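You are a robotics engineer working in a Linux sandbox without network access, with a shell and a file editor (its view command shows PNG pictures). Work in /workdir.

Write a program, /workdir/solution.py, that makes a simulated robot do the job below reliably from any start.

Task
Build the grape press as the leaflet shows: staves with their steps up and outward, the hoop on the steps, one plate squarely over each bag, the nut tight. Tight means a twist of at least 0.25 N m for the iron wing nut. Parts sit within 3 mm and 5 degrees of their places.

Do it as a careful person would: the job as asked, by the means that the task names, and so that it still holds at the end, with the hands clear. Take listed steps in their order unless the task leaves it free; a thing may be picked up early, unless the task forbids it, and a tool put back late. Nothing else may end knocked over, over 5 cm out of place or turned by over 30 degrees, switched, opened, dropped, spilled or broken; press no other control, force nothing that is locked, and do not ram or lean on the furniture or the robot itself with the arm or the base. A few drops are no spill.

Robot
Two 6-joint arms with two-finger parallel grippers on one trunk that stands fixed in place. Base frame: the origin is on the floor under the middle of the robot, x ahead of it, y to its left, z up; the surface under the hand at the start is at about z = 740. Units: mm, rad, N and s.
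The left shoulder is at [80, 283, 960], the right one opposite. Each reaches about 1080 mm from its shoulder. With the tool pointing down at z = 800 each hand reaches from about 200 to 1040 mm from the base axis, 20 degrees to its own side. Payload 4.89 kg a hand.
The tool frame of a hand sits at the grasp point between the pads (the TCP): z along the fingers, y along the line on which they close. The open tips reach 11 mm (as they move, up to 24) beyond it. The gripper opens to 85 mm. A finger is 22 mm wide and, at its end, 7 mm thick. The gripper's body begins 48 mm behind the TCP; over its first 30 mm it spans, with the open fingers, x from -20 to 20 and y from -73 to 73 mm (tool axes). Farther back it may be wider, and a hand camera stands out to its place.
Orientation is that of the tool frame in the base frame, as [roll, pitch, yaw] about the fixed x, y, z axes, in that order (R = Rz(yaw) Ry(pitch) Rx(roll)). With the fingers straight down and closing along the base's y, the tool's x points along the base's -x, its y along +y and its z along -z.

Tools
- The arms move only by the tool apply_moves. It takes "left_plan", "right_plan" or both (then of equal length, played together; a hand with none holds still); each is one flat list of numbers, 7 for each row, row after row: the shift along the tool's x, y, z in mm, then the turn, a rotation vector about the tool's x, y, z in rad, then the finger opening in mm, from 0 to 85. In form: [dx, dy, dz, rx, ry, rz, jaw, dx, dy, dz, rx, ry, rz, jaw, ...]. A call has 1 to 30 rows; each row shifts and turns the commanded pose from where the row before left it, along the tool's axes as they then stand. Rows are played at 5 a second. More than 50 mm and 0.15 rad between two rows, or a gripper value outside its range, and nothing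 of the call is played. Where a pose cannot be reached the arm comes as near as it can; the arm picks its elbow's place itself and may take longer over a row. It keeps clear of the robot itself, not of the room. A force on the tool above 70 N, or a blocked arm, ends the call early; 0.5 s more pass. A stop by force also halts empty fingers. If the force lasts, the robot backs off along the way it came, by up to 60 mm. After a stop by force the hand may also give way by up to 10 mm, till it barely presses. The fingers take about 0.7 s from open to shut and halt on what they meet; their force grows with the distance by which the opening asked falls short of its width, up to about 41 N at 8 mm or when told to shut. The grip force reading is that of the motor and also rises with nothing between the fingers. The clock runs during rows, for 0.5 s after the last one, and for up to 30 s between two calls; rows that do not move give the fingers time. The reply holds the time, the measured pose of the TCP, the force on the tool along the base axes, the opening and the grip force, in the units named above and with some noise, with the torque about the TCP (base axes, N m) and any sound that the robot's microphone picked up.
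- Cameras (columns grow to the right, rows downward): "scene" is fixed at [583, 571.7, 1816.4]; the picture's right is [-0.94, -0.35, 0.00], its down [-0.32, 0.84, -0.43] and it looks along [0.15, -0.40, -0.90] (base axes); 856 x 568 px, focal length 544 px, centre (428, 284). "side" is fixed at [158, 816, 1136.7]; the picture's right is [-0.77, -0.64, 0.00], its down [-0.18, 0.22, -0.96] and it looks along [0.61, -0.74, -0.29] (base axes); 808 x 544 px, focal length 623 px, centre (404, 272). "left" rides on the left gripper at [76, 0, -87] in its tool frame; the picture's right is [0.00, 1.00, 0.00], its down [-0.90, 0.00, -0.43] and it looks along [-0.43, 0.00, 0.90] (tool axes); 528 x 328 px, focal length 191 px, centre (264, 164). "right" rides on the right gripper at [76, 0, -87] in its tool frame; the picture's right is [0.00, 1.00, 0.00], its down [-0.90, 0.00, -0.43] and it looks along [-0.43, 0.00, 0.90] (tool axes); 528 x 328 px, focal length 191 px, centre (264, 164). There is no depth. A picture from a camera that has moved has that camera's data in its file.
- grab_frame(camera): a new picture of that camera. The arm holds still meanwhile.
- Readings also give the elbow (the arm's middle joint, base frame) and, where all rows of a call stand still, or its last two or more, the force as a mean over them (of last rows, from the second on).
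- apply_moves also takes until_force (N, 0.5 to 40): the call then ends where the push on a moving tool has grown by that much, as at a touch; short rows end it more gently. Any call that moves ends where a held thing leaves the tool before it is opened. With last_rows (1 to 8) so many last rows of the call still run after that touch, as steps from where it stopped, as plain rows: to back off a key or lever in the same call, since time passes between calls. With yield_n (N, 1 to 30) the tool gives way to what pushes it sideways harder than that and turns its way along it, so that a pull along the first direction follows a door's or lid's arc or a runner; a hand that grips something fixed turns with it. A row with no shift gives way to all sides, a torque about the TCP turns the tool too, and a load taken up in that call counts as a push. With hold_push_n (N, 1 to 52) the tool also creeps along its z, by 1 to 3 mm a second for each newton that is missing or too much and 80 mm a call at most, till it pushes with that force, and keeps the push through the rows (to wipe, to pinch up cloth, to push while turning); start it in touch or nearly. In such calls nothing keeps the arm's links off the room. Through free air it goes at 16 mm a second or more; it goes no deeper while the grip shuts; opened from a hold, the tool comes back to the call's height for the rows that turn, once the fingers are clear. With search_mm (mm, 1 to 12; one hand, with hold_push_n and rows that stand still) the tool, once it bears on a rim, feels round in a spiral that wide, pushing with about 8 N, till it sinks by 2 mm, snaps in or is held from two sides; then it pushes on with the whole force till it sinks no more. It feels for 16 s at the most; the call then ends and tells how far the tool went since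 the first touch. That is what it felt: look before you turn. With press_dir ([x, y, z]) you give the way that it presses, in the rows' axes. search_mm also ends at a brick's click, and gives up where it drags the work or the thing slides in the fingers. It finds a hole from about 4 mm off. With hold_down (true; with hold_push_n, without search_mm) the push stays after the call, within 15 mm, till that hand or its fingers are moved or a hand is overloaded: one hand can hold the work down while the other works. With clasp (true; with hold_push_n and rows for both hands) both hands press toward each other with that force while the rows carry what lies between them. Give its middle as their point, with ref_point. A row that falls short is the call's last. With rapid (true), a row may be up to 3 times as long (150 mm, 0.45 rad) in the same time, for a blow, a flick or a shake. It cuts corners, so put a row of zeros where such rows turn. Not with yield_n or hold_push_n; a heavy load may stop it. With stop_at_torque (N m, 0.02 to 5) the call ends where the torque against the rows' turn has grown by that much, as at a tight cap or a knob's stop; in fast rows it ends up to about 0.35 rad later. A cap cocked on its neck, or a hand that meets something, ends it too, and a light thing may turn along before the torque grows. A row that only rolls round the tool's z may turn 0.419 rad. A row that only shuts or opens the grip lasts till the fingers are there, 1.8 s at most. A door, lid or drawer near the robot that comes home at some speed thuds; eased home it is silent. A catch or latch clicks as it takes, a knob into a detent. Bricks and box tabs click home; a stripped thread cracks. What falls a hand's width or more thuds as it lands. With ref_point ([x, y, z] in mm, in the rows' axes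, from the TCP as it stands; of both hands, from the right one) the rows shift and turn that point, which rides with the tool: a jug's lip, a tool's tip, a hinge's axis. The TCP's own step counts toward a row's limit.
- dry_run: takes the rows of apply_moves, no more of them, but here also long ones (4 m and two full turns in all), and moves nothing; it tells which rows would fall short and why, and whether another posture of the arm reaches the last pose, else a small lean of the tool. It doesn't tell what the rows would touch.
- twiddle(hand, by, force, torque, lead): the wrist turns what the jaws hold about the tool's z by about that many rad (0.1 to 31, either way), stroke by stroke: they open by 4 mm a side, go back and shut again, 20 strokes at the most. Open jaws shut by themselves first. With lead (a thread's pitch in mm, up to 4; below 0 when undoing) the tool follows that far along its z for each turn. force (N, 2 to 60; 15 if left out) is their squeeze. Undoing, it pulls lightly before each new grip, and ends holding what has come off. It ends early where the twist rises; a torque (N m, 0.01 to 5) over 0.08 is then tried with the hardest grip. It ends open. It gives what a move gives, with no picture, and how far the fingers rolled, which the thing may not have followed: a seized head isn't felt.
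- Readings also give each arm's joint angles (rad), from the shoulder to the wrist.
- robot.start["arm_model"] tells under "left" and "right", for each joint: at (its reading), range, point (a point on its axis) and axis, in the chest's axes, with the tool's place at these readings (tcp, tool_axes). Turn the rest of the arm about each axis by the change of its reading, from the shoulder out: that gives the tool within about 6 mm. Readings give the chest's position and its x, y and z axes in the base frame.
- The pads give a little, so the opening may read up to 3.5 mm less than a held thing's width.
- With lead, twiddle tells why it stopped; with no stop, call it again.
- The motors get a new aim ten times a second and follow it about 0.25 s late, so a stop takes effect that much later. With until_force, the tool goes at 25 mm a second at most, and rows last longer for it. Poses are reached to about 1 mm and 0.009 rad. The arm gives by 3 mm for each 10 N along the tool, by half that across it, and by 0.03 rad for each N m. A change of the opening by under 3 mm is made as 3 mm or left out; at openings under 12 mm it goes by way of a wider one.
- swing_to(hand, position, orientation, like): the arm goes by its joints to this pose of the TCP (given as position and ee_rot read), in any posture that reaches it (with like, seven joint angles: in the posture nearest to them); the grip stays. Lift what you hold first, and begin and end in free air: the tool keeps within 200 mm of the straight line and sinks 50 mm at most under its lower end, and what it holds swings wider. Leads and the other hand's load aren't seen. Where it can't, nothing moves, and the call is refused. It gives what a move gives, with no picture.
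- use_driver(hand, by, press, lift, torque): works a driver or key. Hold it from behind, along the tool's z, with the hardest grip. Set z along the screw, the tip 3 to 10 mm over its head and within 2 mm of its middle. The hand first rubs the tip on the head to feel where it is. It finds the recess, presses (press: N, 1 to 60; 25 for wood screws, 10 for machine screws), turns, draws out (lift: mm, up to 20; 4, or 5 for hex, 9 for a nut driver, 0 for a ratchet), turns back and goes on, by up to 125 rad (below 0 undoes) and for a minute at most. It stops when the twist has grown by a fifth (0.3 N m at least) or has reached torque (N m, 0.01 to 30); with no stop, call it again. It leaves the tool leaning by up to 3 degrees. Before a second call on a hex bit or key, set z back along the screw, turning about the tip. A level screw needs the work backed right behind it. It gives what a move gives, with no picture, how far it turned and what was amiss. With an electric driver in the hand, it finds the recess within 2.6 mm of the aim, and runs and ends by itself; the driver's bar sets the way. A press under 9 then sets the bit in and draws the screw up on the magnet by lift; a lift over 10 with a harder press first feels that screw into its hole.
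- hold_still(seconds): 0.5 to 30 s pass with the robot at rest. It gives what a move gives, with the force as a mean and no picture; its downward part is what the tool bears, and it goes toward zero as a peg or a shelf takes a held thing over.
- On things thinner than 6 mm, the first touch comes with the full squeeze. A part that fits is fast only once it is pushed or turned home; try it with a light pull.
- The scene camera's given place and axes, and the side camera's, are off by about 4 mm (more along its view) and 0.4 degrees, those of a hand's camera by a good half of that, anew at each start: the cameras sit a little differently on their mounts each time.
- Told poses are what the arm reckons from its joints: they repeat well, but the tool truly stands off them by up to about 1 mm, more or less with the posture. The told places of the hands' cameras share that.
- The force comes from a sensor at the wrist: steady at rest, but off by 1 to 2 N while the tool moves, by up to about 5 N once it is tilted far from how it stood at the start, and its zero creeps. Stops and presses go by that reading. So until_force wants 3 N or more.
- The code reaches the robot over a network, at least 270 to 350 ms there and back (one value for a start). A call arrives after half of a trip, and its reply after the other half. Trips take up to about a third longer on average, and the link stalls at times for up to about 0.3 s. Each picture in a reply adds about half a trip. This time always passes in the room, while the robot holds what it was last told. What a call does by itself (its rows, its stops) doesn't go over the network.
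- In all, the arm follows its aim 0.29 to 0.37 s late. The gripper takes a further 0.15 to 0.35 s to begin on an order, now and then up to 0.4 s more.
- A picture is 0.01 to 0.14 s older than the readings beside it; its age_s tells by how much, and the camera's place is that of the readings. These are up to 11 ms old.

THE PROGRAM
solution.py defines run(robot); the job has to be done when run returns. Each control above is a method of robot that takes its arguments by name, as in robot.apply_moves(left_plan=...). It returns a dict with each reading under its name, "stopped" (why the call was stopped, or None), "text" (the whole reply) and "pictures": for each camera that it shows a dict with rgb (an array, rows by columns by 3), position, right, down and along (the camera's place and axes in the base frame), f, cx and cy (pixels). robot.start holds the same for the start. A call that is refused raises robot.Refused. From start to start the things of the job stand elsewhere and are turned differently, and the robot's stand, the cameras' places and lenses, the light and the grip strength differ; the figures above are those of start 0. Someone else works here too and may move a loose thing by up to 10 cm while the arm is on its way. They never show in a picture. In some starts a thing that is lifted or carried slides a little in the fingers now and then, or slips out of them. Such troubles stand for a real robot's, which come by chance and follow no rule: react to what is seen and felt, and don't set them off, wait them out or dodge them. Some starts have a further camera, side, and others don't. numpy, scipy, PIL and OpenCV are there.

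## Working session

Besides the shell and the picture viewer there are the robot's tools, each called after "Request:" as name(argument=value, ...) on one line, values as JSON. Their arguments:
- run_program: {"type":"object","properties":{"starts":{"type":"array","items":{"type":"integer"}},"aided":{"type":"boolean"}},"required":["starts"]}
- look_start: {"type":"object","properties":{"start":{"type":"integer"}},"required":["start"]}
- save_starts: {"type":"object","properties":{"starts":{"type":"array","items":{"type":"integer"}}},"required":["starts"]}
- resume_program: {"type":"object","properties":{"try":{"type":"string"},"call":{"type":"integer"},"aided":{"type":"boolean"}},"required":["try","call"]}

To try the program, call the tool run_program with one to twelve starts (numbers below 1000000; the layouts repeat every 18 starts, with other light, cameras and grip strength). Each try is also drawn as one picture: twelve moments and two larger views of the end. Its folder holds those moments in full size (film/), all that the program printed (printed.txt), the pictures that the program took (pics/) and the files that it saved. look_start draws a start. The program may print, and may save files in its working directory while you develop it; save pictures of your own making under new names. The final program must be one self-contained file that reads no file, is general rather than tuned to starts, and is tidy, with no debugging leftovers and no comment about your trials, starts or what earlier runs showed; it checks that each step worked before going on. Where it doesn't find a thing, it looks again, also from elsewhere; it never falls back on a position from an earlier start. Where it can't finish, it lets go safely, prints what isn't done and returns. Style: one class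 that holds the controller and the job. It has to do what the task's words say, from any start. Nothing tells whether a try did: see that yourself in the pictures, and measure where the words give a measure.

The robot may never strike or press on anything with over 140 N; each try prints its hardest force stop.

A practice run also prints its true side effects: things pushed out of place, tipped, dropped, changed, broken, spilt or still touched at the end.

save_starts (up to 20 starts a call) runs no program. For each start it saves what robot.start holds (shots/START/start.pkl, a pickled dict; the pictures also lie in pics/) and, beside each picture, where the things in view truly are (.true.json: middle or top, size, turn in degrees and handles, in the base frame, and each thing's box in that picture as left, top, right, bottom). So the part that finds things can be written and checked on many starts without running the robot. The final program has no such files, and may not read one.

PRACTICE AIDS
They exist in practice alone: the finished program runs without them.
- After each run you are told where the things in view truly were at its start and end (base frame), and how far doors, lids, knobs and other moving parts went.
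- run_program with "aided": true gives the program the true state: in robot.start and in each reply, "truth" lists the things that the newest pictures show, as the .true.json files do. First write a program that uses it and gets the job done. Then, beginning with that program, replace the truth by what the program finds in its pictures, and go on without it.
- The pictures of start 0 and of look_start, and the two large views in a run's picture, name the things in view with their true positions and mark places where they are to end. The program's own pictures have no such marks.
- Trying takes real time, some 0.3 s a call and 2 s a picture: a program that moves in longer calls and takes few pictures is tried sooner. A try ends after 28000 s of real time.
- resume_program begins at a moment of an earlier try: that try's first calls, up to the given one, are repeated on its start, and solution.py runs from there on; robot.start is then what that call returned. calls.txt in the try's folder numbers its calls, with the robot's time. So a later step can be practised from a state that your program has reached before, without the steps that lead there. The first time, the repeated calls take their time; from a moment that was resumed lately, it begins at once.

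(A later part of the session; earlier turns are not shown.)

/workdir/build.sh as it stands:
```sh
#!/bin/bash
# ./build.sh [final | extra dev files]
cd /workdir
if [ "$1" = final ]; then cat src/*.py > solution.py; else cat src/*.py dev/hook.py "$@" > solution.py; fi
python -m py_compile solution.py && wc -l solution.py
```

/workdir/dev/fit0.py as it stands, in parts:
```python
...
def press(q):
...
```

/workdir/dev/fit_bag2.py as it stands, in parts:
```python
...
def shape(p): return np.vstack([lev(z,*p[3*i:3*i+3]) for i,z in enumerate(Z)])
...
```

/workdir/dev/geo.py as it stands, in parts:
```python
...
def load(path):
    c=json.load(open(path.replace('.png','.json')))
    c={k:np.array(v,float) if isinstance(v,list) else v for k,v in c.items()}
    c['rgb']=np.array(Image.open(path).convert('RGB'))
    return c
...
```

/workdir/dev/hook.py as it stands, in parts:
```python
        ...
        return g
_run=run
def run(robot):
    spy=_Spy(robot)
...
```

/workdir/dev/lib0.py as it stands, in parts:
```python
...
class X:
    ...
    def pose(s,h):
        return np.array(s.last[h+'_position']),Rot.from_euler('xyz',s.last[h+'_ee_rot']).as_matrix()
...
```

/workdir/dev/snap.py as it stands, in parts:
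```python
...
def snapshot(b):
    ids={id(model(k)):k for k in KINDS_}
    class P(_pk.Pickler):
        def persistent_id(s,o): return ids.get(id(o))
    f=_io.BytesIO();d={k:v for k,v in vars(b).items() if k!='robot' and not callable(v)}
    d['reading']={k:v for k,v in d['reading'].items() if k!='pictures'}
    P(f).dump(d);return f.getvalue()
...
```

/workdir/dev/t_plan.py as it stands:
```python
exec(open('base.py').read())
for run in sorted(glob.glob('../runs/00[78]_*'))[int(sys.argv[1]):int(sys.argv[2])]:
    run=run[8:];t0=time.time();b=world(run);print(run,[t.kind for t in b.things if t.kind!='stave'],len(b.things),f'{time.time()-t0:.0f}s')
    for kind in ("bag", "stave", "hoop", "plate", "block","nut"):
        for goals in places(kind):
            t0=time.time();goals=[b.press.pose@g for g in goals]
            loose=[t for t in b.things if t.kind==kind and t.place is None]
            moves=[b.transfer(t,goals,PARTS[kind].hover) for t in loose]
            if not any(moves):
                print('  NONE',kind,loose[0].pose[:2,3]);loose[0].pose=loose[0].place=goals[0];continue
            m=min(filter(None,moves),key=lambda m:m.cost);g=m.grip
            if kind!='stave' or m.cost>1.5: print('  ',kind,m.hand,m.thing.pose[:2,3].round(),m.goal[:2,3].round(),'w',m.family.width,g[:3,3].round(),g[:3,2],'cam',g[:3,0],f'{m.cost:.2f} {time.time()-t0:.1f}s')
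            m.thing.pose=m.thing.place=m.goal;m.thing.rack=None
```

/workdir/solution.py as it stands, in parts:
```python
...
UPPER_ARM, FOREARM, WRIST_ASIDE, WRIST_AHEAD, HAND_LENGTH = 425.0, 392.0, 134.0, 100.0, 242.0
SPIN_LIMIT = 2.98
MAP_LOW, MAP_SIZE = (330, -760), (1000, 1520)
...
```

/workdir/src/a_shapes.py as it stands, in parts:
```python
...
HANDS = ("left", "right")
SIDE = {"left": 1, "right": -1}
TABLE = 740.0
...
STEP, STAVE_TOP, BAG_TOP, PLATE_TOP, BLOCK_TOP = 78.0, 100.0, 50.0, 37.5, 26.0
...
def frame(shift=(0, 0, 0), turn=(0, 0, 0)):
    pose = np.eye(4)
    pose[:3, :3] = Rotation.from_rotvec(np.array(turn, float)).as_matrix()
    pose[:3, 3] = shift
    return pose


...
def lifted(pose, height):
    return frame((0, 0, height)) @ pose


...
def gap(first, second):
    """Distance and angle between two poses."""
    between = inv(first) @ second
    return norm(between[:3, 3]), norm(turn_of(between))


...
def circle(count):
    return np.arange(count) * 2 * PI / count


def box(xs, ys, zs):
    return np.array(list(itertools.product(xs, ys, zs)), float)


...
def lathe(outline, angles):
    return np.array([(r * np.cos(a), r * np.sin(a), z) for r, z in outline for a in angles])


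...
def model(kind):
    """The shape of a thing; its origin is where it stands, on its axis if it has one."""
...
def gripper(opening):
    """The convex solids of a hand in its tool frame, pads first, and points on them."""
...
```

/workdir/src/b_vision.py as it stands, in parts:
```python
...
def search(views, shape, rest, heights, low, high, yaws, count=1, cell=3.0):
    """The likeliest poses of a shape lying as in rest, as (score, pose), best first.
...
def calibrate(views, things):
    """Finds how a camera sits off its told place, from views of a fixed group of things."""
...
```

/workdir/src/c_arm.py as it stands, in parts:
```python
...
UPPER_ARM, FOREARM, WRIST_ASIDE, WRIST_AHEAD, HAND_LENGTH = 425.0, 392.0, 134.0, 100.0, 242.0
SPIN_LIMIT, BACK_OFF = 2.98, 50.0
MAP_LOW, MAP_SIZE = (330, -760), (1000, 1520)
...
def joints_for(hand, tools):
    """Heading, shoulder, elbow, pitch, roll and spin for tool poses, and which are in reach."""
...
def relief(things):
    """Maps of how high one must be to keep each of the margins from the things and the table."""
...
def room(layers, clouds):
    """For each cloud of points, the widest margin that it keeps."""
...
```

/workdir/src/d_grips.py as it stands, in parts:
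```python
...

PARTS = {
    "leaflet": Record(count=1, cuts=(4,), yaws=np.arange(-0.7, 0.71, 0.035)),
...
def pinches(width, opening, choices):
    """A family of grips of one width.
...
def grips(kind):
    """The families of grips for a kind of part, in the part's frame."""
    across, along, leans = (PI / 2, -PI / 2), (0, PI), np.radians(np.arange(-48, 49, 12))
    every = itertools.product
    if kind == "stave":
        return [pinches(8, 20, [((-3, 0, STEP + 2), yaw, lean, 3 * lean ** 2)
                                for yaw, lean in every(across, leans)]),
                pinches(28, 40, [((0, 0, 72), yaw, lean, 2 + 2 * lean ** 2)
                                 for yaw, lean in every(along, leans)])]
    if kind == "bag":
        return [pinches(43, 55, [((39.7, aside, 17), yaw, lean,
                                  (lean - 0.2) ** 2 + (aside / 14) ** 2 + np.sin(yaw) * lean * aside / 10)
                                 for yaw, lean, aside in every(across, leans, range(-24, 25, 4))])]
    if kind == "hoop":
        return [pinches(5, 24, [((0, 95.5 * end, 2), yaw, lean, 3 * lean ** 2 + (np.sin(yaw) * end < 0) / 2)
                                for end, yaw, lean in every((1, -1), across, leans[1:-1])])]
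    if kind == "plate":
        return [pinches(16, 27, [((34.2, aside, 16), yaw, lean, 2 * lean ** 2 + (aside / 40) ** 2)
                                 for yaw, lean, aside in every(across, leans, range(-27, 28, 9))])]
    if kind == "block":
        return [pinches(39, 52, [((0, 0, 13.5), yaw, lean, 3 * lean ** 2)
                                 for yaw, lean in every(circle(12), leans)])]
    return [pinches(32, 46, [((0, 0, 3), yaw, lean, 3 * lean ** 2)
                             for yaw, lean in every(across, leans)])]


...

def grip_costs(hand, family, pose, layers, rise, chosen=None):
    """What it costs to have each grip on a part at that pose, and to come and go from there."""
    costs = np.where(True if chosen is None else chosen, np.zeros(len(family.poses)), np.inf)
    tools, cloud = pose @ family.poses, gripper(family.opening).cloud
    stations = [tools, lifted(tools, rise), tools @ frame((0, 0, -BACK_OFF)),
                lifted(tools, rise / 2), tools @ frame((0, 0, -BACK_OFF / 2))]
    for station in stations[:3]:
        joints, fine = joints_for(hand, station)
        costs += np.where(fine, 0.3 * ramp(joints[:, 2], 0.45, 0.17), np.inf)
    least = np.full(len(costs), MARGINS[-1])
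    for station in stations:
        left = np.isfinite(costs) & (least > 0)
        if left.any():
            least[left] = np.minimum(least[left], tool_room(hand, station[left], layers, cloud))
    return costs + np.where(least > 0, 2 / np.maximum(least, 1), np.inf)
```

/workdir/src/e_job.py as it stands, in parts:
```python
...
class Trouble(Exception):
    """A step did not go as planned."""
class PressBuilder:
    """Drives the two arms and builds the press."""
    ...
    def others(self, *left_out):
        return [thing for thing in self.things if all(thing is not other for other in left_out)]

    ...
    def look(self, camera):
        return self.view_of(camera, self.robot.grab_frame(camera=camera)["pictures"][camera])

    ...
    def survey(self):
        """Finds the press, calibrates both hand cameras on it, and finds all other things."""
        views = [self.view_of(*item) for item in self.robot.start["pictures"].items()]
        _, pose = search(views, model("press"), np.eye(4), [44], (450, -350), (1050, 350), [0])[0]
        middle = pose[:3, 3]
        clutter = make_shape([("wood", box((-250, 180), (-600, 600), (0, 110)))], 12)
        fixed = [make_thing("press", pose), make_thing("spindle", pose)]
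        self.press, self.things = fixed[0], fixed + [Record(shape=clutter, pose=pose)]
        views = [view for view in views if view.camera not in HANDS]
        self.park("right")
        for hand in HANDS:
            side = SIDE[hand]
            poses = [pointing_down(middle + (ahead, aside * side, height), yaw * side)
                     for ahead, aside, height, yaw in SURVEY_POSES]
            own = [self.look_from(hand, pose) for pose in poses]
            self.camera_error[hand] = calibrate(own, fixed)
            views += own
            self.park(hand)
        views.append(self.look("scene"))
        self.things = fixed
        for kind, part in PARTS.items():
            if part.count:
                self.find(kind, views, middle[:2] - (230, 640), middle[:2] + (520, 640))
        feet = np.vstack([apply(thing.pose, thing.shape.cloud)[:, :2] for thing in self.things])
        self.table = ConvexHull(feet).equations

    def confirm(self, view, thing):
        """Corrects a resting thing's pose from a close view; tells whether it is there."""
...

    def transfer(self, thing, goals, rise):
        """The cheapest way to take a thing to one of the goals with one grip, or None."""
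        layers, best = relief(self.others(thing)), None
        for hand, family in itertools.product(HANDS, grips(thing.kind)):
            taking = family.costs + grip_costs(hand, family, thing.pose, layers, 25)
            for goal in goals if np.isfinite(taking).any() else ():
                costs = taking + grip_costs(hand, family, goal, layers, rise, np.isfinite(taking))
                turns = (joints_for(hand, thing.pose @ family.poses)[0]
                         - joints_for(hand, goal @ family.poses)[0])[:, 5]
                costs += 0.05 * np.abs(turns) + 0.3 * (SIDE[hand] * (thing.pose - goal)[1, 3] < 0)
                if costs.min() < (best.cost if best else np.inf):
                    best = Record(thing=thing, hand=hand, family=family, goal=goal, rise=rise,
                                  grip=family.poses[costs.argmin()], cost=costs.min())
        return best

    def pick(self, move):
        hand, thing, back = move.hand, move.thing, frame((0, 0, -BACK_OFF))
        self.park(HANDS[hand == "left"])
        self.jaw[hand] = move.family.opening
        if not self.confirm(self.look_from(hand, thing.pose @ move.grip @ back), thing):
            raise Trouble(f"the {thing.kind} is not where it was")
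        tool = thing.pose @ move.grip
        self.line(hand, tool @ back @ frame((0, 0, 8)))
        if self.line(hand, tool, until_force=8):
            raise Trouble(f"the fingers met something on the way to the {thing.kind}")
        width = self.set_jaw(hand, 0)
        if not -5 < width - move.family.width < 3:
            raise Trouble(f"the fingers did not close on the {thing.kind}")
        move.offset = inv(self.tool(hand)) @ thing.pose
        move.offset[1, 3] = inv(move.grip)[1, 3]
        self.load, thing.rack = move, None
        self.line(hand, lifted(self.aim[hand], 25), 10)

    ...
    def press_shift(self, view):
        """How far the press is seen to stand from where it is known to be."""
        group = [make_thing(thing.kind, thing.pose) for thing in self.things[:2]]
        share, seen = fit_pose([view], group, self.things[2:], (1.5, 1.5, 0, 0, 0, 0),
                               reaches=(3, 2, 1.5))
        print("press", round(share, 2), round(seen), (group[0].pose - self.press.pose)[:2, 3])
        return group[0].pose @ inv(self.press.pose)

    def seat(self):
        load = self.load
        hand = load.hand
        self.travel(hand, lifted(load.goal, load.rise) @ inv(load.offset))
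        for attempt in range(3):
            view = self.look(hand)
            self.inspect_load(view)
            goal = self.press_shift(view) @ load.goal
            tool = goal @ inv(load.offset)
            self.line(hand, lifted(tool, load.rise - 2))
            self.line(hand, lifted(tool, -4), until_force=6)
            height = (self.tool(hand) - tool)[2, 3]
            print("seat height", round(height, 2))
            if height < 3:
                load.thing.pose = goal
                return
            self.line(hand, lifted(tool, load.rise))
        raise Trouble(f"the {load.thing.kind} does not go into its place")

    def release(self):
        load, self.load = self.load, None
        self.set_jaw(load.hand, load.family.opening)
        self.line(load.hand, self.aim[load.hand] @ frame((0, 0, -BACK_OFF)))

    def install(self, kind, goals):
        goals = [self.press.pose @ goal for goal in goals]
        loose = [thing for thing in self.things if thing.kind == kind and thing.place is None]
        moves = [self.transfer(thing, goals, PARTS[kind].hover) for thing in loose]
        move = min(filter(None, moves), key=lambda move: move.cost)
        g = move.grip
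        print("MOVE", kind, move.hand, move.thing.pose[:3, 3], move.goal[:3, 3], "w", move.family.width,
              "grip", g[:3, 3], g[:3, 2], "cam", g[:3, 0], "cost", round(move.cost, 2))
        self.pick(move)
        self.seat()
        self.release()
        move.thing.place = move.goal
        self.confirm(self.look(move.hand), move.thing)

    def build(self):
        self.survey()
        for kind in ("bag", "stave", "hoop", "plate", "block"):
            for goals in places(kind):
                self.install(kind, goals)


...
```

View /workdir/pics/m.png

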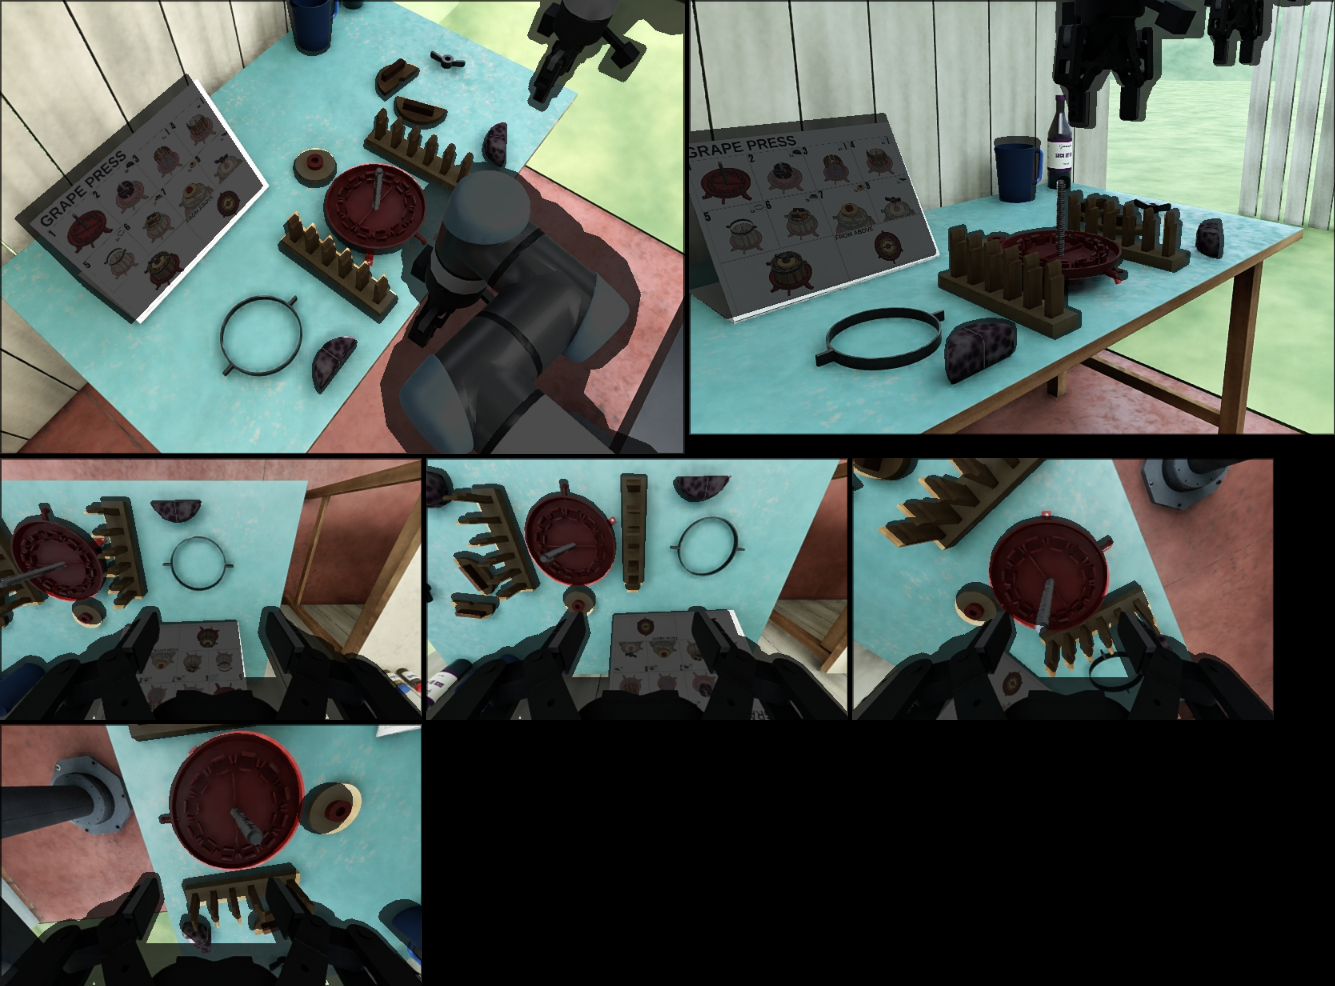

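```bash
cd /workdir; python - <<'EOF'
s=open('src/d_grips.py').read()
s=s.replace('''        return [pinches(16, 27, [((34.2, aside, 16), yaw, lean, 2 * lean ** 2 + (aside / 40) ** 2)
                                 for yaw, lean, aside in every(across, leans, range(-27, 28, 9))])]''',
'''        return [pinches(16, 22, [((34.2, aside, height), yaw, lean,
                                  2 * lean ** 2 + (aside / 30) ** 2 + (height - 16) / 10)
                                 for yaw, lean, aside, height
                                 in every(across, leans, range(-27, 28, 9), (16, 26.5))])]''')
s=s.replace("pinches(8, 20,","pinches(8, 17,").replace("pinches(28, 40,","pinches(28, 37,").replace("pinches(43, 55,","pinches(43, 52,").replace("pinches(5, 24,","pinches(5, 18,").replace("pinches(39, 52,","pinches(39, 49,").replace("pinches(32, 46,","pinches(32, 42,")
s=s.replace('''def grip_costs(hand, family, pose, layers, rise, chosen=None):
    """What it costs to have each grip on a part at that pose, and to come and go from there."""
    costs = np.where(True if chosen is None else chosen, np.zeros(len(family.poses)), np.inf)
    tools, cloud = pose @ family.poses, gripper(family.opening).cloud
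''','''def grip_costs(hand, family, pose, layers, costs, rise=None):
    """Adds to the grips' costs that of taking a part at the pose, or of lowering it by rise."""
    cloud = gripper(family.opening if rise else family.opening + SPARE).cloud
    tools, rise = pose @ family.poses, rise or LIFT
''').replace("        costs += np.where(fine, 0.3","        costs = costs + np.where(fine, 0.3")
s=s.replace('''PARTS = {''','''BACK_OFF, LIFT, SPARE = 50.0, 25.0, 6
PARTS = {''')
open('src/d_grips.py','w').write(s)
s=open('src/c_arm.py').read()
s=s.replace("SPIN_LIMIT, BACK_OFF = 2.98, 50.0","SPIN_LIMIT = 2.98")
open('src/c_arm.py','w').write(s)
s=open('src/e_job.py').read()
a=s.index("    def transfer(");b=s.index("    def pick(")
s=s[:a]+'''    def transfer(self, thing, start, goals, rise, layers):
        """The cheapest way to take a thing from a pose to one of the goals, or None."""
        best = None
        for hand, family in itertools.product(HANDS, grips(thing.kind)):
            taking = grip_costs(hand, family, start, layers, family.costs)
            for goal in goals if np.isfinite(taking).any() else ():
                costs = grip_costs(hand, family, goal, layers, taking, rise)
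                turns = (joints_for(hand, start @ family.poses)[0]
                         - joints_for(hand, goal @ family.poses)[0])[:, 5]
                costs += 0.05 * np.abs(turns) + 0.3 * (SIDE[hand] * (start - goal)[1, 3] < 0)
                if costs.min() < (best.cost if best else np.inf):
                    best = Record(thing=thing, hand=hand, family=family, goal=goal, rise=rise,
                                  grip=family.poses[costs.argmin()], cost=costs.min())
        return best

    def free_spots(self, thing, layers):
        """Places on the table with room for the thing, those near it and the press first."""
        middle, reach = self.press.pose[:3, 3], norm(np.ptp(thing.shape.cloud, axis=0)[:2]) / 2
        spots = middle + box(range(-200, 301, 20), range(-560, 561, 20), [0])
        disc = lathe([(radius, 32) for radius in np.linspace(0, reach, 6)], circle(16))
        inside = (spots[:, :2] @ self.table[:, :2].T + self.table[:, 2]).max(axis=1) < -reach - 25
        spots = spots[inside & (room(layers, spots[:, None] + disc) >= 32)]
        spots = spots[np.argsort(norm(spots - middle, axis=1) + norm(spots - (450, 0, TABLE), axis=1)
                                 + norm(spots - thing.pose[:3, 3], axis=1))]
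        chosen = []
        for spot in spots:
            if all(norm(spot - other) > 70 for other in chosen):
                chosen.append(spot)
        return chosen[:10]

    def relay(self, thing, goals, rise, layers):
        """The way to a spot on the table from which a new grip reaches a goal, or None."""
        centred = frame(-thing.shape.middle * (1, 1, 0))
        best, best_cost = None, np.inf
        for count, spot in enumerate(self.free_spots(thing, layers)):
            for yaw in circle(8) if count < 3 or not best else ():
                rest = frame(spot, (0, 0, yaw)) @ centred
                first = self.transfer(thing, thing.pose, [rest], LIFT, layers)
                second = first and self.transfer(thing, rest, goals, rise, layers)
                if second and first.cost + second.cost < best_cost:
                    best, best_cost = first, first.cost + second.cost
        return best

'''+s[b:]
s=s.replace("self.jaw[hand] = move.family.opening\n","self.jaw[hand] = move.family.opening + SPARE\n").replace("lifted(self.aim[hand], 25), 10)","lifted(self.aim[hand], LIFT), 10)")
s=s.replace('''            self.camera_error[hand] = calibrate(own, fixed)
''','''            pose = search(own, model("press"), np.eye(4), [44], middle[:2] - 150,
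                          middle[:2] + 150, [0])[0][1]
            for thing in fixed:
                thing.pose = pose
            self.camera_error[hand] = calibrate(own, fixed)
''')
s=s.replace("            goal = self.press_shift(view) @ load.goal","            goal = self.press_shift(view) @ load.goal if load.final else load.goal")
a=s.index("    def install(");b=s.index("    def build(")
s=s[:a]+'''    def choose(self, kind, goals):
        """The next move that brings a loose part of the kind to the goals, or nearer."""
        loose = [thing for thing in self.things if thing.kind == kind and thing.place is None]
        loose.sort(key=lambda thing: gap(thing.pose, goals[0])[0])
        rise, moves = PARTS[kind].hover, []
        for thing in loose:
            if len(moves) < 3:
                move = self.transfer(thing, thing.pose, goals, rise, relief(self.others(thing)))
                moves += [move] if move else []
        for move in sorted(moves, key=lambda move: move.cost):
            move.final = True
            return move
        for thing in loose:
            move = self.relay(thing, goals, rise, relief(self.others(thing)))
            if move:
                move.final = False
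                return move
        raise Trouble(f"no grip takes a {kind} to its place")

    def install(self, kind, goals):
        goals = [self.press.pose @ goal for goal in goals]
        for _ in range(3):
            move = self.choose(kind, goals)
            g = move.grip
            print("MOVE", kind, move.hand, move.thing.pose[:3, 3], move.goal[:3, 3], "w", move.family.width,
                  "grip", g[:3, 3], g[:3, 2], "cam", g[:3, 0], "cost", round(move.cost, 2), move.final)
            self.pick(move)
            self.seat()
            self.release()
            self.confirm(self.look(move.hand), move.thing)
            if move.final:
                move.thing.place = move.goal
                return

'''+s[b:]
open('src/e_job.py','w').write(s)
s=open('dev/t_plan.py').read()
a=s.index("            loose=[")
s=s[:a]+'''            for _ in range(2):
                m=b.choose(kind,goals);g=m.grip
                if kind not in('stave','bag') or m.cost>1.5 and kind!='bag' or not m.final: print('  ',kind,m.hand,m.thing.pose[:2,3].round(),m.goal[:2,3].round(),'w',m.family.width,g[:3,3].round(),g[:3,2],'cam',g[:3,0],f'{m.cost:.2f} {time.time()-t0:.1f}s','' if m.final else 'RELAY')
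                m.thing.pose=m.goal;m.thing.rack=None
                if m.final: m.thing.place=m.goal;break
'''
open('dev/t_plan.py','w').write(s)
s=open('dev/hook.py').read()
s=s.replace("_run=run\n",'''_install=PressBuilder.install
def _snap_install(self,kind,goals):
    n=self.robot.n;open(f'state_{n:04d}.pkl','wb').write(snapshot(self));print('==== STEP',kind,'after call',n)
    return _install(self,kind,goals)
PressBuilder.install=_snap_install
_look=PressBuilder.look
def _snap_look(self,camera):
    if self.table is not None: open(f'look_{self.robot.n+1:04d}.pkl','wb').write(snapshot(self))
    return _look(self,camera)
PressBuilder.look=_snap_look
_run=run
''')
open('dev/hook.py','w').write(s)
EOF
sed -i 's#cat src/\*.py dev/hook.py#cat src/*.py dev/snap.py dev/hook.py#' build.sh; rm dev/cache_*; cd dev; (python t_plan.py 4 9 > /tmp/b.txt 2>&1 ) & cd /workdir/dev; python t_plan.py 0 4; wait; grep -v "hoop left\|nut right\|block right" /tmp/b.txt; cd ..; ./build.sh
```

```text
007_start0 ['press', 'spindle', 'leaflet', 'jug', 'rack', 'rack', 'block', 'plate', 'plate', 'bag', 'bag', 'hoop', 'nut'] 25 20s
   hoop left [768. 418.] [751.  -0.] w 5 [  0. 100.  27.] [-0.   -0.21 -0.98] cam [-0.   -0.98  0.21] 1.67 0.1s 
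   plate right [ 866. -357.] [751.  -0.] w 16 [ 34. -23.  52.] [-0.    0.21 -0.98] cam [-0.    0.98  0.21] 2.75 0.3s 
   plate right [1017. -188.] [751.  -0.] w 16 [34. 19. 53.] [-0.   -0.41 -0.91] cam [-0.   -0.91  0.41] 2.65 0.1s 
   block right [1054. -372.] [751.  -0.] w 39 [-9.  0. 38.] [ 0.41  0.   -0.91] cam [-0.91  0.   -0.41] 0.86 0.2s 
   nut right [ 849. -518.] [751.  -0.] w 32 [-0. -0. 26.] [ 0.  0. -1.] cam [-0. -1. -0.] 0.67 0.2s 
008_start1 ['press', 'spindle', 'leaflet', 'jug', 'rack', 'rack', 'block', 'plate', 'plate', 'bag', 'bag', 'hoop', 'nut'] 25 19s
   stave left [979. 198.] [679. 220.] w 28 [ 5. -0. 97.] [-0.21  0.   -0.98] cam [ 0.98 -0.   -0.21] 2.57 0.6s RELAY
   hoop left [852. 480.] [799. 100.] w 5 [   0. -100.   27.] [-0.    0.21 -0.98] cam [-0.    0.98  0.21] 1.67 0.1s 
   plate right [ 737. -223.] [799. 100.] w 16 [ 34. -19.  53.] [ 0.    0.41 -0.91] cam [-0.   -0.91 -0.41] 2.63 0.3s 
   plate right [ 898. -214.] [799. 100.] w 16 [34. 19. 53.] [ 0.   -0.41 -0.91] cam [-0.    0.91 -0.41] 2.72 0.1s 
   block right [977. -28.] [799. 100.] w 39 [-8. -4. 38.] [ 0.35  0.2  -0.91] cam [-0.79 -0.46 -0.41] 0.87 0.1s 
   nut right [ 704. -335.] [799. 100.] w 32 [-0.  5. 28.] [ 0.   -0.21 -0.98] cam [-0.    0.98 -0.21] 0.81 0.1s 
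008_start11 ['press', 'spindle', 'leaflet', 'jug', 'rack', 'rack', 'block', 'plate', 'plate', 'bag', 'bag', 'hoop', 'nut'] 25 21s
   hoop left [814. 320.] [799. -52.] w 5 [  0. 100.  27.] [-0.   -0.21 -0.98] cam [-0.   -0.98  0.21] 1.66 0.1s 
   plate right [ 907. -404.] [799. -52.] w 16 [ 34. -27.  50.] [ 0. -0. -1.] cam [-0.  1. -0.] 3.07 0.2s 
008_start16 ['press', 'spindle', 'leaflet', 'jug', 'rack', 'rack', 'block', 'plate', 'plate', 'bag', 'bag', 'hoop', 'nut'] 25 22s
   plate right [ 502. -284.] [649.   1.] w 16 [34. 19. 53.] [-0.   -0.41 -0.91] cam [-0.   -0.91  0.41] 2.61 0.5s 
   plate right [ 898. -378.] [649.   1.] w 16 [ 34. -19.  53.] [ 0.    0.41 -0.91] cam [-0.   -0.91 -0.41] 2.70 0.2s 
008_start2 ['press', 'spindle', 'leaflet', 'jug', 'rack', 'rack', 'block', 'plate', 'plate', 'bag', 'bag', 'hoop', 'nut'] 25 18s
   plate right [ 697. -220.] [649.  99.] w 16 [ 34. -19.  53.] [ 0.    0.41 -0.91] cam [-0.   -0.91 -0.41] 2.61 0.5s 
   plate right [900. -17.] [649.  99.] w 16 [34. 19. 53.] [ 0.   -0.41 -0.91] cam [-0.    0.91 -0.41] 2.68 0.2s 
008_start5 ['press', 'spindle', 'leaflet', 'jug', 'rack', 'rack', 'block', 'plate', 'plate', 'bag', 'bag', 'nut'] 24 21s
Traceback (most recent call last):
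  File "/workdir/dev/t_plan.py", line 8, in <module>
    m=b.choose(kind,goals);g=m.grip
  File "<string>", line 1072, in choose
Trouble: no grip takes a hoop to its place
1158 solution.pyTraceback (most recent call last):
  File "/workdir/dev/t_plan.py", line 8, in <module>
    m=b.choose(kind,goals);g=m.grip
  File "<string>", line 1072, in choose
Trouble: no grip takes a plate to its place
```

```bash
cd /workdir && cat build.sh && wc -l src/*.py dev/*.py && cat src/a_shapes.py
```

```text
#!/bin/bash
# ./build.sh [final | extra dev files]
cd /workdir
if [ "$1" = final ]; then cat src/*.py > solution.py; else cat src/*.py dev/snap.py dev/hook.py "$@" > solution.py; fi
python -m py_compile solution.py && wc -l solution.py
  242 src/a_shapes.py
  253 src/b_vision.py
  163 src/c_arm.py
   97 src/d_grips.py
  342 src/e_job.py
   61 dev/base.py
   97 dev/eng.py
   95 dev/fit0.py
   23 dev/fit_bag.py
   15 dev/fit_bag2.py
   21 dev/geo.py
   30 dev/grip0.py
   47 dev/hook.py
   41 dev/lib0.py
   38 dev/meas.py
   17 dev/mont.py
   14 dev/snap.py
   13 dev/t_bag.py
   20 dev/t_cal.py
   27 dev/t_clear.py
   16 dev/t_col.py
   37 dev/t_find.py
   11 dev/t_plan.py
   28 dev/t_search.py
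 1748 total
"""Builds the grape press: bags, staves, hoop, half plates, block and wing nut.

Every part has a model made of convex solids. The models are searched for by colour,
fitted to the edges in the hand cameras' pictures, and used to plan grips and paths.
Units are mm, rad and N; a pose is a 4 x 4 matrix in the base frame.
"""
import itertools
from functools import lru_cache
from types import SimpleNamespace as Record

import cv2
import numpy as np
from numpy.linalg import inv, norm
from scipy.optimize import least_squares
from scipy.sparse.csgraph import dijkstra
from scipy.spatial import ConvexHull
from scipy.spatial.transform import Rotation

PI = np.pi
HANDS = ("left", "right")
SIDE = {"left": 1, "right": -1}
TABLE = 740.0

# The press, in heights over the table and distances from the spindle.
FLOOR, SOCKET_TOP, SPINDLE_TOP, SOCKET_RADIUS = 45.0, 59.0, 185.0, 76.5
STEP, STAVE_TOP, BAG_TOP, PLATE_TOP, BLOCK_TOP = 78.0, 100.0, 50.0, 37.5, 26.0
RACK_FLOOR, RACK_TOP, RACK_PITCH = 6.0, 22.0, 46.0


# ---------------------------------------------------------------- poses and solids

def frame(shift=(0, 0, 0), turn=(0, 0, 0)):
    pose = np.eye(4)
    pose[:3, :3] = Rotation.from_rotvec(np.array(turn, float)).as_matrix()
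    pose[:3, 3] = shift
    return pose


def yawed(angle):
    return frame(turn=(0, 0, angle))


def lifted(pose, height):
    return frame((0, 0, height)) @ pose


def apply(pose, points):
    return np.asarray(points, float) @ pose[:3, :3].T + pose[:3, 3]


def turn_of(pose):
    return Rotation.from_matrix(pose[:3, :3]).as_rotvec()


def yaw_of(pose):
    return np.arctan2(pose[1, 0], pose[0, 0])


def gap(first, second):
    """Distance and angle between two poses."""
    between = inv(first) @ second
    return norm(between[:3, 3]), norm(turn_of(between))


def blend(first, second, share):
    """The pose at that share of the straight way from one pose to another."""
    between = inv(first) @ second
    return first @ frame(between[:3, 3] * share, turn_of(between) * share)


def circle(count):
    return np.arange(count) * 2 * PI / count


def box(xs, ys, zs):
    return np.array(list(itertools.product(xs, ys, zs)), float)


def slab(outline, half_width):
    return np.array([(x, y, z) for x, z in outline for y in (-half_width, half_width)], float)


def lathe(outline, angles):
    return np.array([(r * np.cos(a), r * np.sin(a), z) for r, z in outline for a in angles])


def ring(outline, count):
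    return [lathe(outline, (a, a + 2 * PI / count)) for a in circle(count)]


def segment(radius, chord, z):
    """The part of a circle beyond a chord that lies at that distance along x."""
    end = np.arccos(chord / radius)
    return lathe([(radius, z)], np.linspace(-end, end, 25))


def skin(solid, spacing):
    """Points all over the surface of a convex solid."""
    points = []
    for corners in solid[ConvexHull(solid).simplices]:
        sides = norm(corners - np.roll(corners, 1, axis=0), axis=1)
        a, b, c = np.roll(corners, 1 - int(sides.argmin()), axis=0)
        along = np.linspace(0, 1, int(sides.max() / spacing) + 2)[:, None, None]
        across = np.linspace(0, 1, int(sides.min() / spacing) + 2)[None, :, None]
        points.append((c + along * (a + across * (b - a) - c)).reshape(-1, 3))
    return np.vstack(points)


def thinned(points, spacing):
    return points[np.unique(np.round(points / spacing), axis=0, return_index=True)[1]]


def depths(shape, points):
    """For each point and each solid of the shape, how far outside of it the point lies."""
    beyond = points @ shape.planes[:, :3].T + shape.planes[:, 3]
    return np.maximum.reduceat(beyond, shape.starts, axis=1)


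def hides(shape, points, eye):
    """Which points the shape hides from the eye; all in the shape's own frame."""
    at_point = points @ shape.planes[:, :3].T + shape.planes[:, 3]
    at_eye = shape.planes[:, :3] @ eye + shape.planes[:, 3]
    crossing = at_point / (at_point - at_eye + 1e-9)
    enter = np.where(at_point > 0, np.where(at_eye > 0, 2, crossing), 0)
    leave = np.where((at_point <= 0) & (at_eye > 0), crossing, 1)
    return (np.maximum.reduceat(enter, shape.starts, axis=1)
            < np.minimum.reduceat(leave, shape.starts, axis=1)).any(axis=1)


def make_shape(solids, spacing=2.5):
    """Planes, edge points and surface points of a list of (colour, convex solid)."""
    planes, rows = [], []
    for _, solid in solids:
        hull = ConvexHull(solid)
        faces = hull.equations
        planes.append(faces[np.unique(faces.round(4), axis=0, return_index=True)[1]])
        for face, corner in np.ndindex(hull.neighbors.shape):
            other = hull.neighbors[face, corner]
            if other > face and faces[face, :3] @ faces[other, :3] < 0.9995:
                a, b = solid[np.delete(hull.simplices[face], corner)]
                count = max(1, int(norm(b - a) / spacing))
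                rows += [(a + (b - a) * (i + 0.5) / count, (b - a) / norm(b - a),
                          faces[face, :3], faces[other, :3]) for i in range(count)]
    cloud = thinned(np.vstack([skin(solid, spacing) for _, solid in solids]), spacing)
    shape = Record(planes=np.vstack(planes), starts=np.cumsum([0] + [len(p) for p in planes[:-1]]),
                   colours=[colour for colour, _ in solids], cloud=cloud,
                   solids=[solid for _, solid in solids],
                   middle=(cloud.min(axis=0) + cloud.max(axis=0)) / 2,
                   radius=norm(np.ptp(cloud, axis=0)) / 2)
    points, tangents, first, second = np.array(rows).transpose(1, 0, 2)
    cosine = (first * second).sum(axis=1, keepdims=True)
    sine = np.sqrt(1 - cosine ** 2 + 1e-9)
    over_first, over_second, over_edge = (
        depths(shape, points + 0.1 * way).min(axis=1) < 0
        for way in (first / 2 + (cosine * first - second) / sine,
                    second / 2 + (cosine * second - first) / sine, first + second))
    real = ~(over_first & over_second) & (over_edge | ~(over_first | over_second))
    out = np.where(over_edge[:, None], np.where(over_first, 1, -1)[:, None] * (second - first),
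                   first + second)
    shape.edges = Record(points=points[real], tangents=tangents[real], out=out[real],
                         first=first[real], second=second[real], nook=over_edge[real],
                         sharp=cosine[real, 0] < 0.85)
    return shape


@lru_cache(None)
def model(kind):
    """The shape of a thing; its origin is where it stands, on its axis if it has one."""
    if kind == "press":
        solids = [lathe([(102, FLOOR), (100, 42)], circle(48))]
        solids += ring([(101, FLOOR), (107.8, 58), (112.2, 58), (106.3, 41.5), (101, 42)], 60)
        solids.append(box((-1.7, 1.7), (-62.5, 62.5), (FLOOR, 53)))
        for angle, side in itertools.product(circle(12) + PI / 12, range(4)):
            near, half = (15, 5) if side % 2 else (8, 10)
            wall = slab([(near, FLOOR), (near, SOCKET_TOP - 2.8), (near + 3.8, SOCKET_TOP),
                         (near + 3.8, FLOOR)], half)
            solids.append(apply(yawed(angle) @ frame((SOCKET_RADIUS, 0, 0)) @ yawed(side * PI / 2),
                                wall))
        solids.append(box((-138, -108), (-5, 5), (36, 44)))
        return make_shape([("red", solid) for solid in solids], 3.0)
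    if kind == "spindle":
        outline = [(8, FLOOR), (8, SPINDLE_TOP - 3), (6, SPINDLE_TOP)]
        return make_shape([("white", lathe(outline, circle(16)))])
    if kind == "stave":
        tongue = [(-7, STEP), (-7, STAVE_TOP), (-1.7, STAVE_TOP), (0.9, 93), (0.9, STEP)]
        return make_shape([("wood", box((-7, 7), (-14.2, 14.2), (0, STEP))),
                           ("wood", slab(tongue, 14.2))], 2.0)
    if kind == "rack":
        return make_shape([("wood", box((-138, 138), (-28, 28), (0, RACK_TOP)))], 3.0)
    if kind == "bag":
        shape = make_shape([("purple", np.vstack([
            (segment(62, 18, z) - (40, 0, 0)) * (scale, scale, 1) + (40, 0, 0)
            for low, scale in ((0, 0.83), (5, 0.93), (14, 0.975)) for z in (low, BAG_TOP - low)]))])
        shape.edges.sharp[:] = False
        return shape
    if kind == "hoop":
        solids = ring([(79.4, 0), (79.4, 16), (82.4, 16), (82.4, 0)], 60)
        solids += [box((-2.7, 2.7), (82.2 * end, 106 * end), (0.3, 15.7)) for end in (-1, 1)]
        return make_shape([("iron", solid) for solid in solids])
    if kind == "plate":
        return make_shape([("wood", np.vstack([segment(66.3, 0.8, z) for z in (0, 13.5)])),
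                           ("bar", box((26.3, 42.2), (-39.7, 39.7), (13.5, PLATE_TOP)))])
    if kind == "block":
        boss = ring([(8.7, 12), (8.7, BLOCK_TOP), (19.8, BLOCK_TOP), (19.8, 12)], 30)
        return make_shape([("wood", lathe([(48, 0), (48, 12)], circle(60)))]
                          + [("red", solid) for solid in boss])
    if kind == "nut":
        wing = slab([(15, 4), (15, 19), (45, 29.7), (49.6, 26), (49.6, 17), (45, 10.6)], 3.4)
        solids = ring([(8.3, 0), (8.3, 21.8), (16, 21.8), (16, 0)], 30)
        solids += [apply(yawed(end * PI / 2), wing) for end in (-1, 1)]
        return make_shape([("iron", solid) for solid in solids], 2.0)
    if kind == "leaflet":
        return make_shape([("white", slab([(0, 0), (150, 0), (150, 272), (0, 5)], 210))], 8.0)
    return make_shape([("blue", lathe([(45, 0), (60, 160)], circle(16)))], 8.0)


def finger_tip(opening):
    """How far the finger tips reach beyond the TCP."""
    return 10.6 + 0.93 * (np.sqrt(57.15 ** 2 - (opening / 2 - 4.9) ** 2) - 43)


@lru_cache(None)
def gripper(opening):
    """The convex solids of a hand in its tool frame, pads first, and points on them."""
    def link(joints, half_width):
        return np.array([(x, y + 6.3 * np.cos(a), z + 6.3 * np.sin(a))
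                         for y, z in joints for a in circle(8) for x in (-half_width, half_width)])

    spread, tip = opening / 2 - 4.9, finger_tip(opening)
    drive = 0.588 - np.arcsin(spread / 57.15)
    inner, outer = (12.7 + spread, tip - 44.5), (30.6 + spread, tip - 51)
    knuckle = (30.6 + 31.8 * np.cos(drive), -83.5 + 31.8 * np.sin(drive))
    finger = [box((-11, 11), (opening / 2, opening / 2 + 7), (tip - 38, tip)),
              link([inner, outer, (opening / 2 + 8, tip - 23)], 7.5),
              link([(12.7, -77), inner], 19), link([knuckle, outer], 13.5),
              link([(30.6, -83.5), knuckle], 13.5)]
    solids = [solid * (1, end, 1) for solid in finger for end in (1, -1)]
    solids += [box((-19, 19), (-30, 30), (-98, -50)), lathe([(39, -95), (39, -142)], circle(16)),
               box((60, 96), (-15, 15), (-117, -80)), box((-58, -37), (-20, 20), (-128, -84))]
    cloud = np.vstack([thinned(skin(solid, step), step)
                       for solid, step in zip(solids, [3] * 2 + [5] * 8 + [8] * 4)])
    return Record(solids=solids, cloud=cloud)
```

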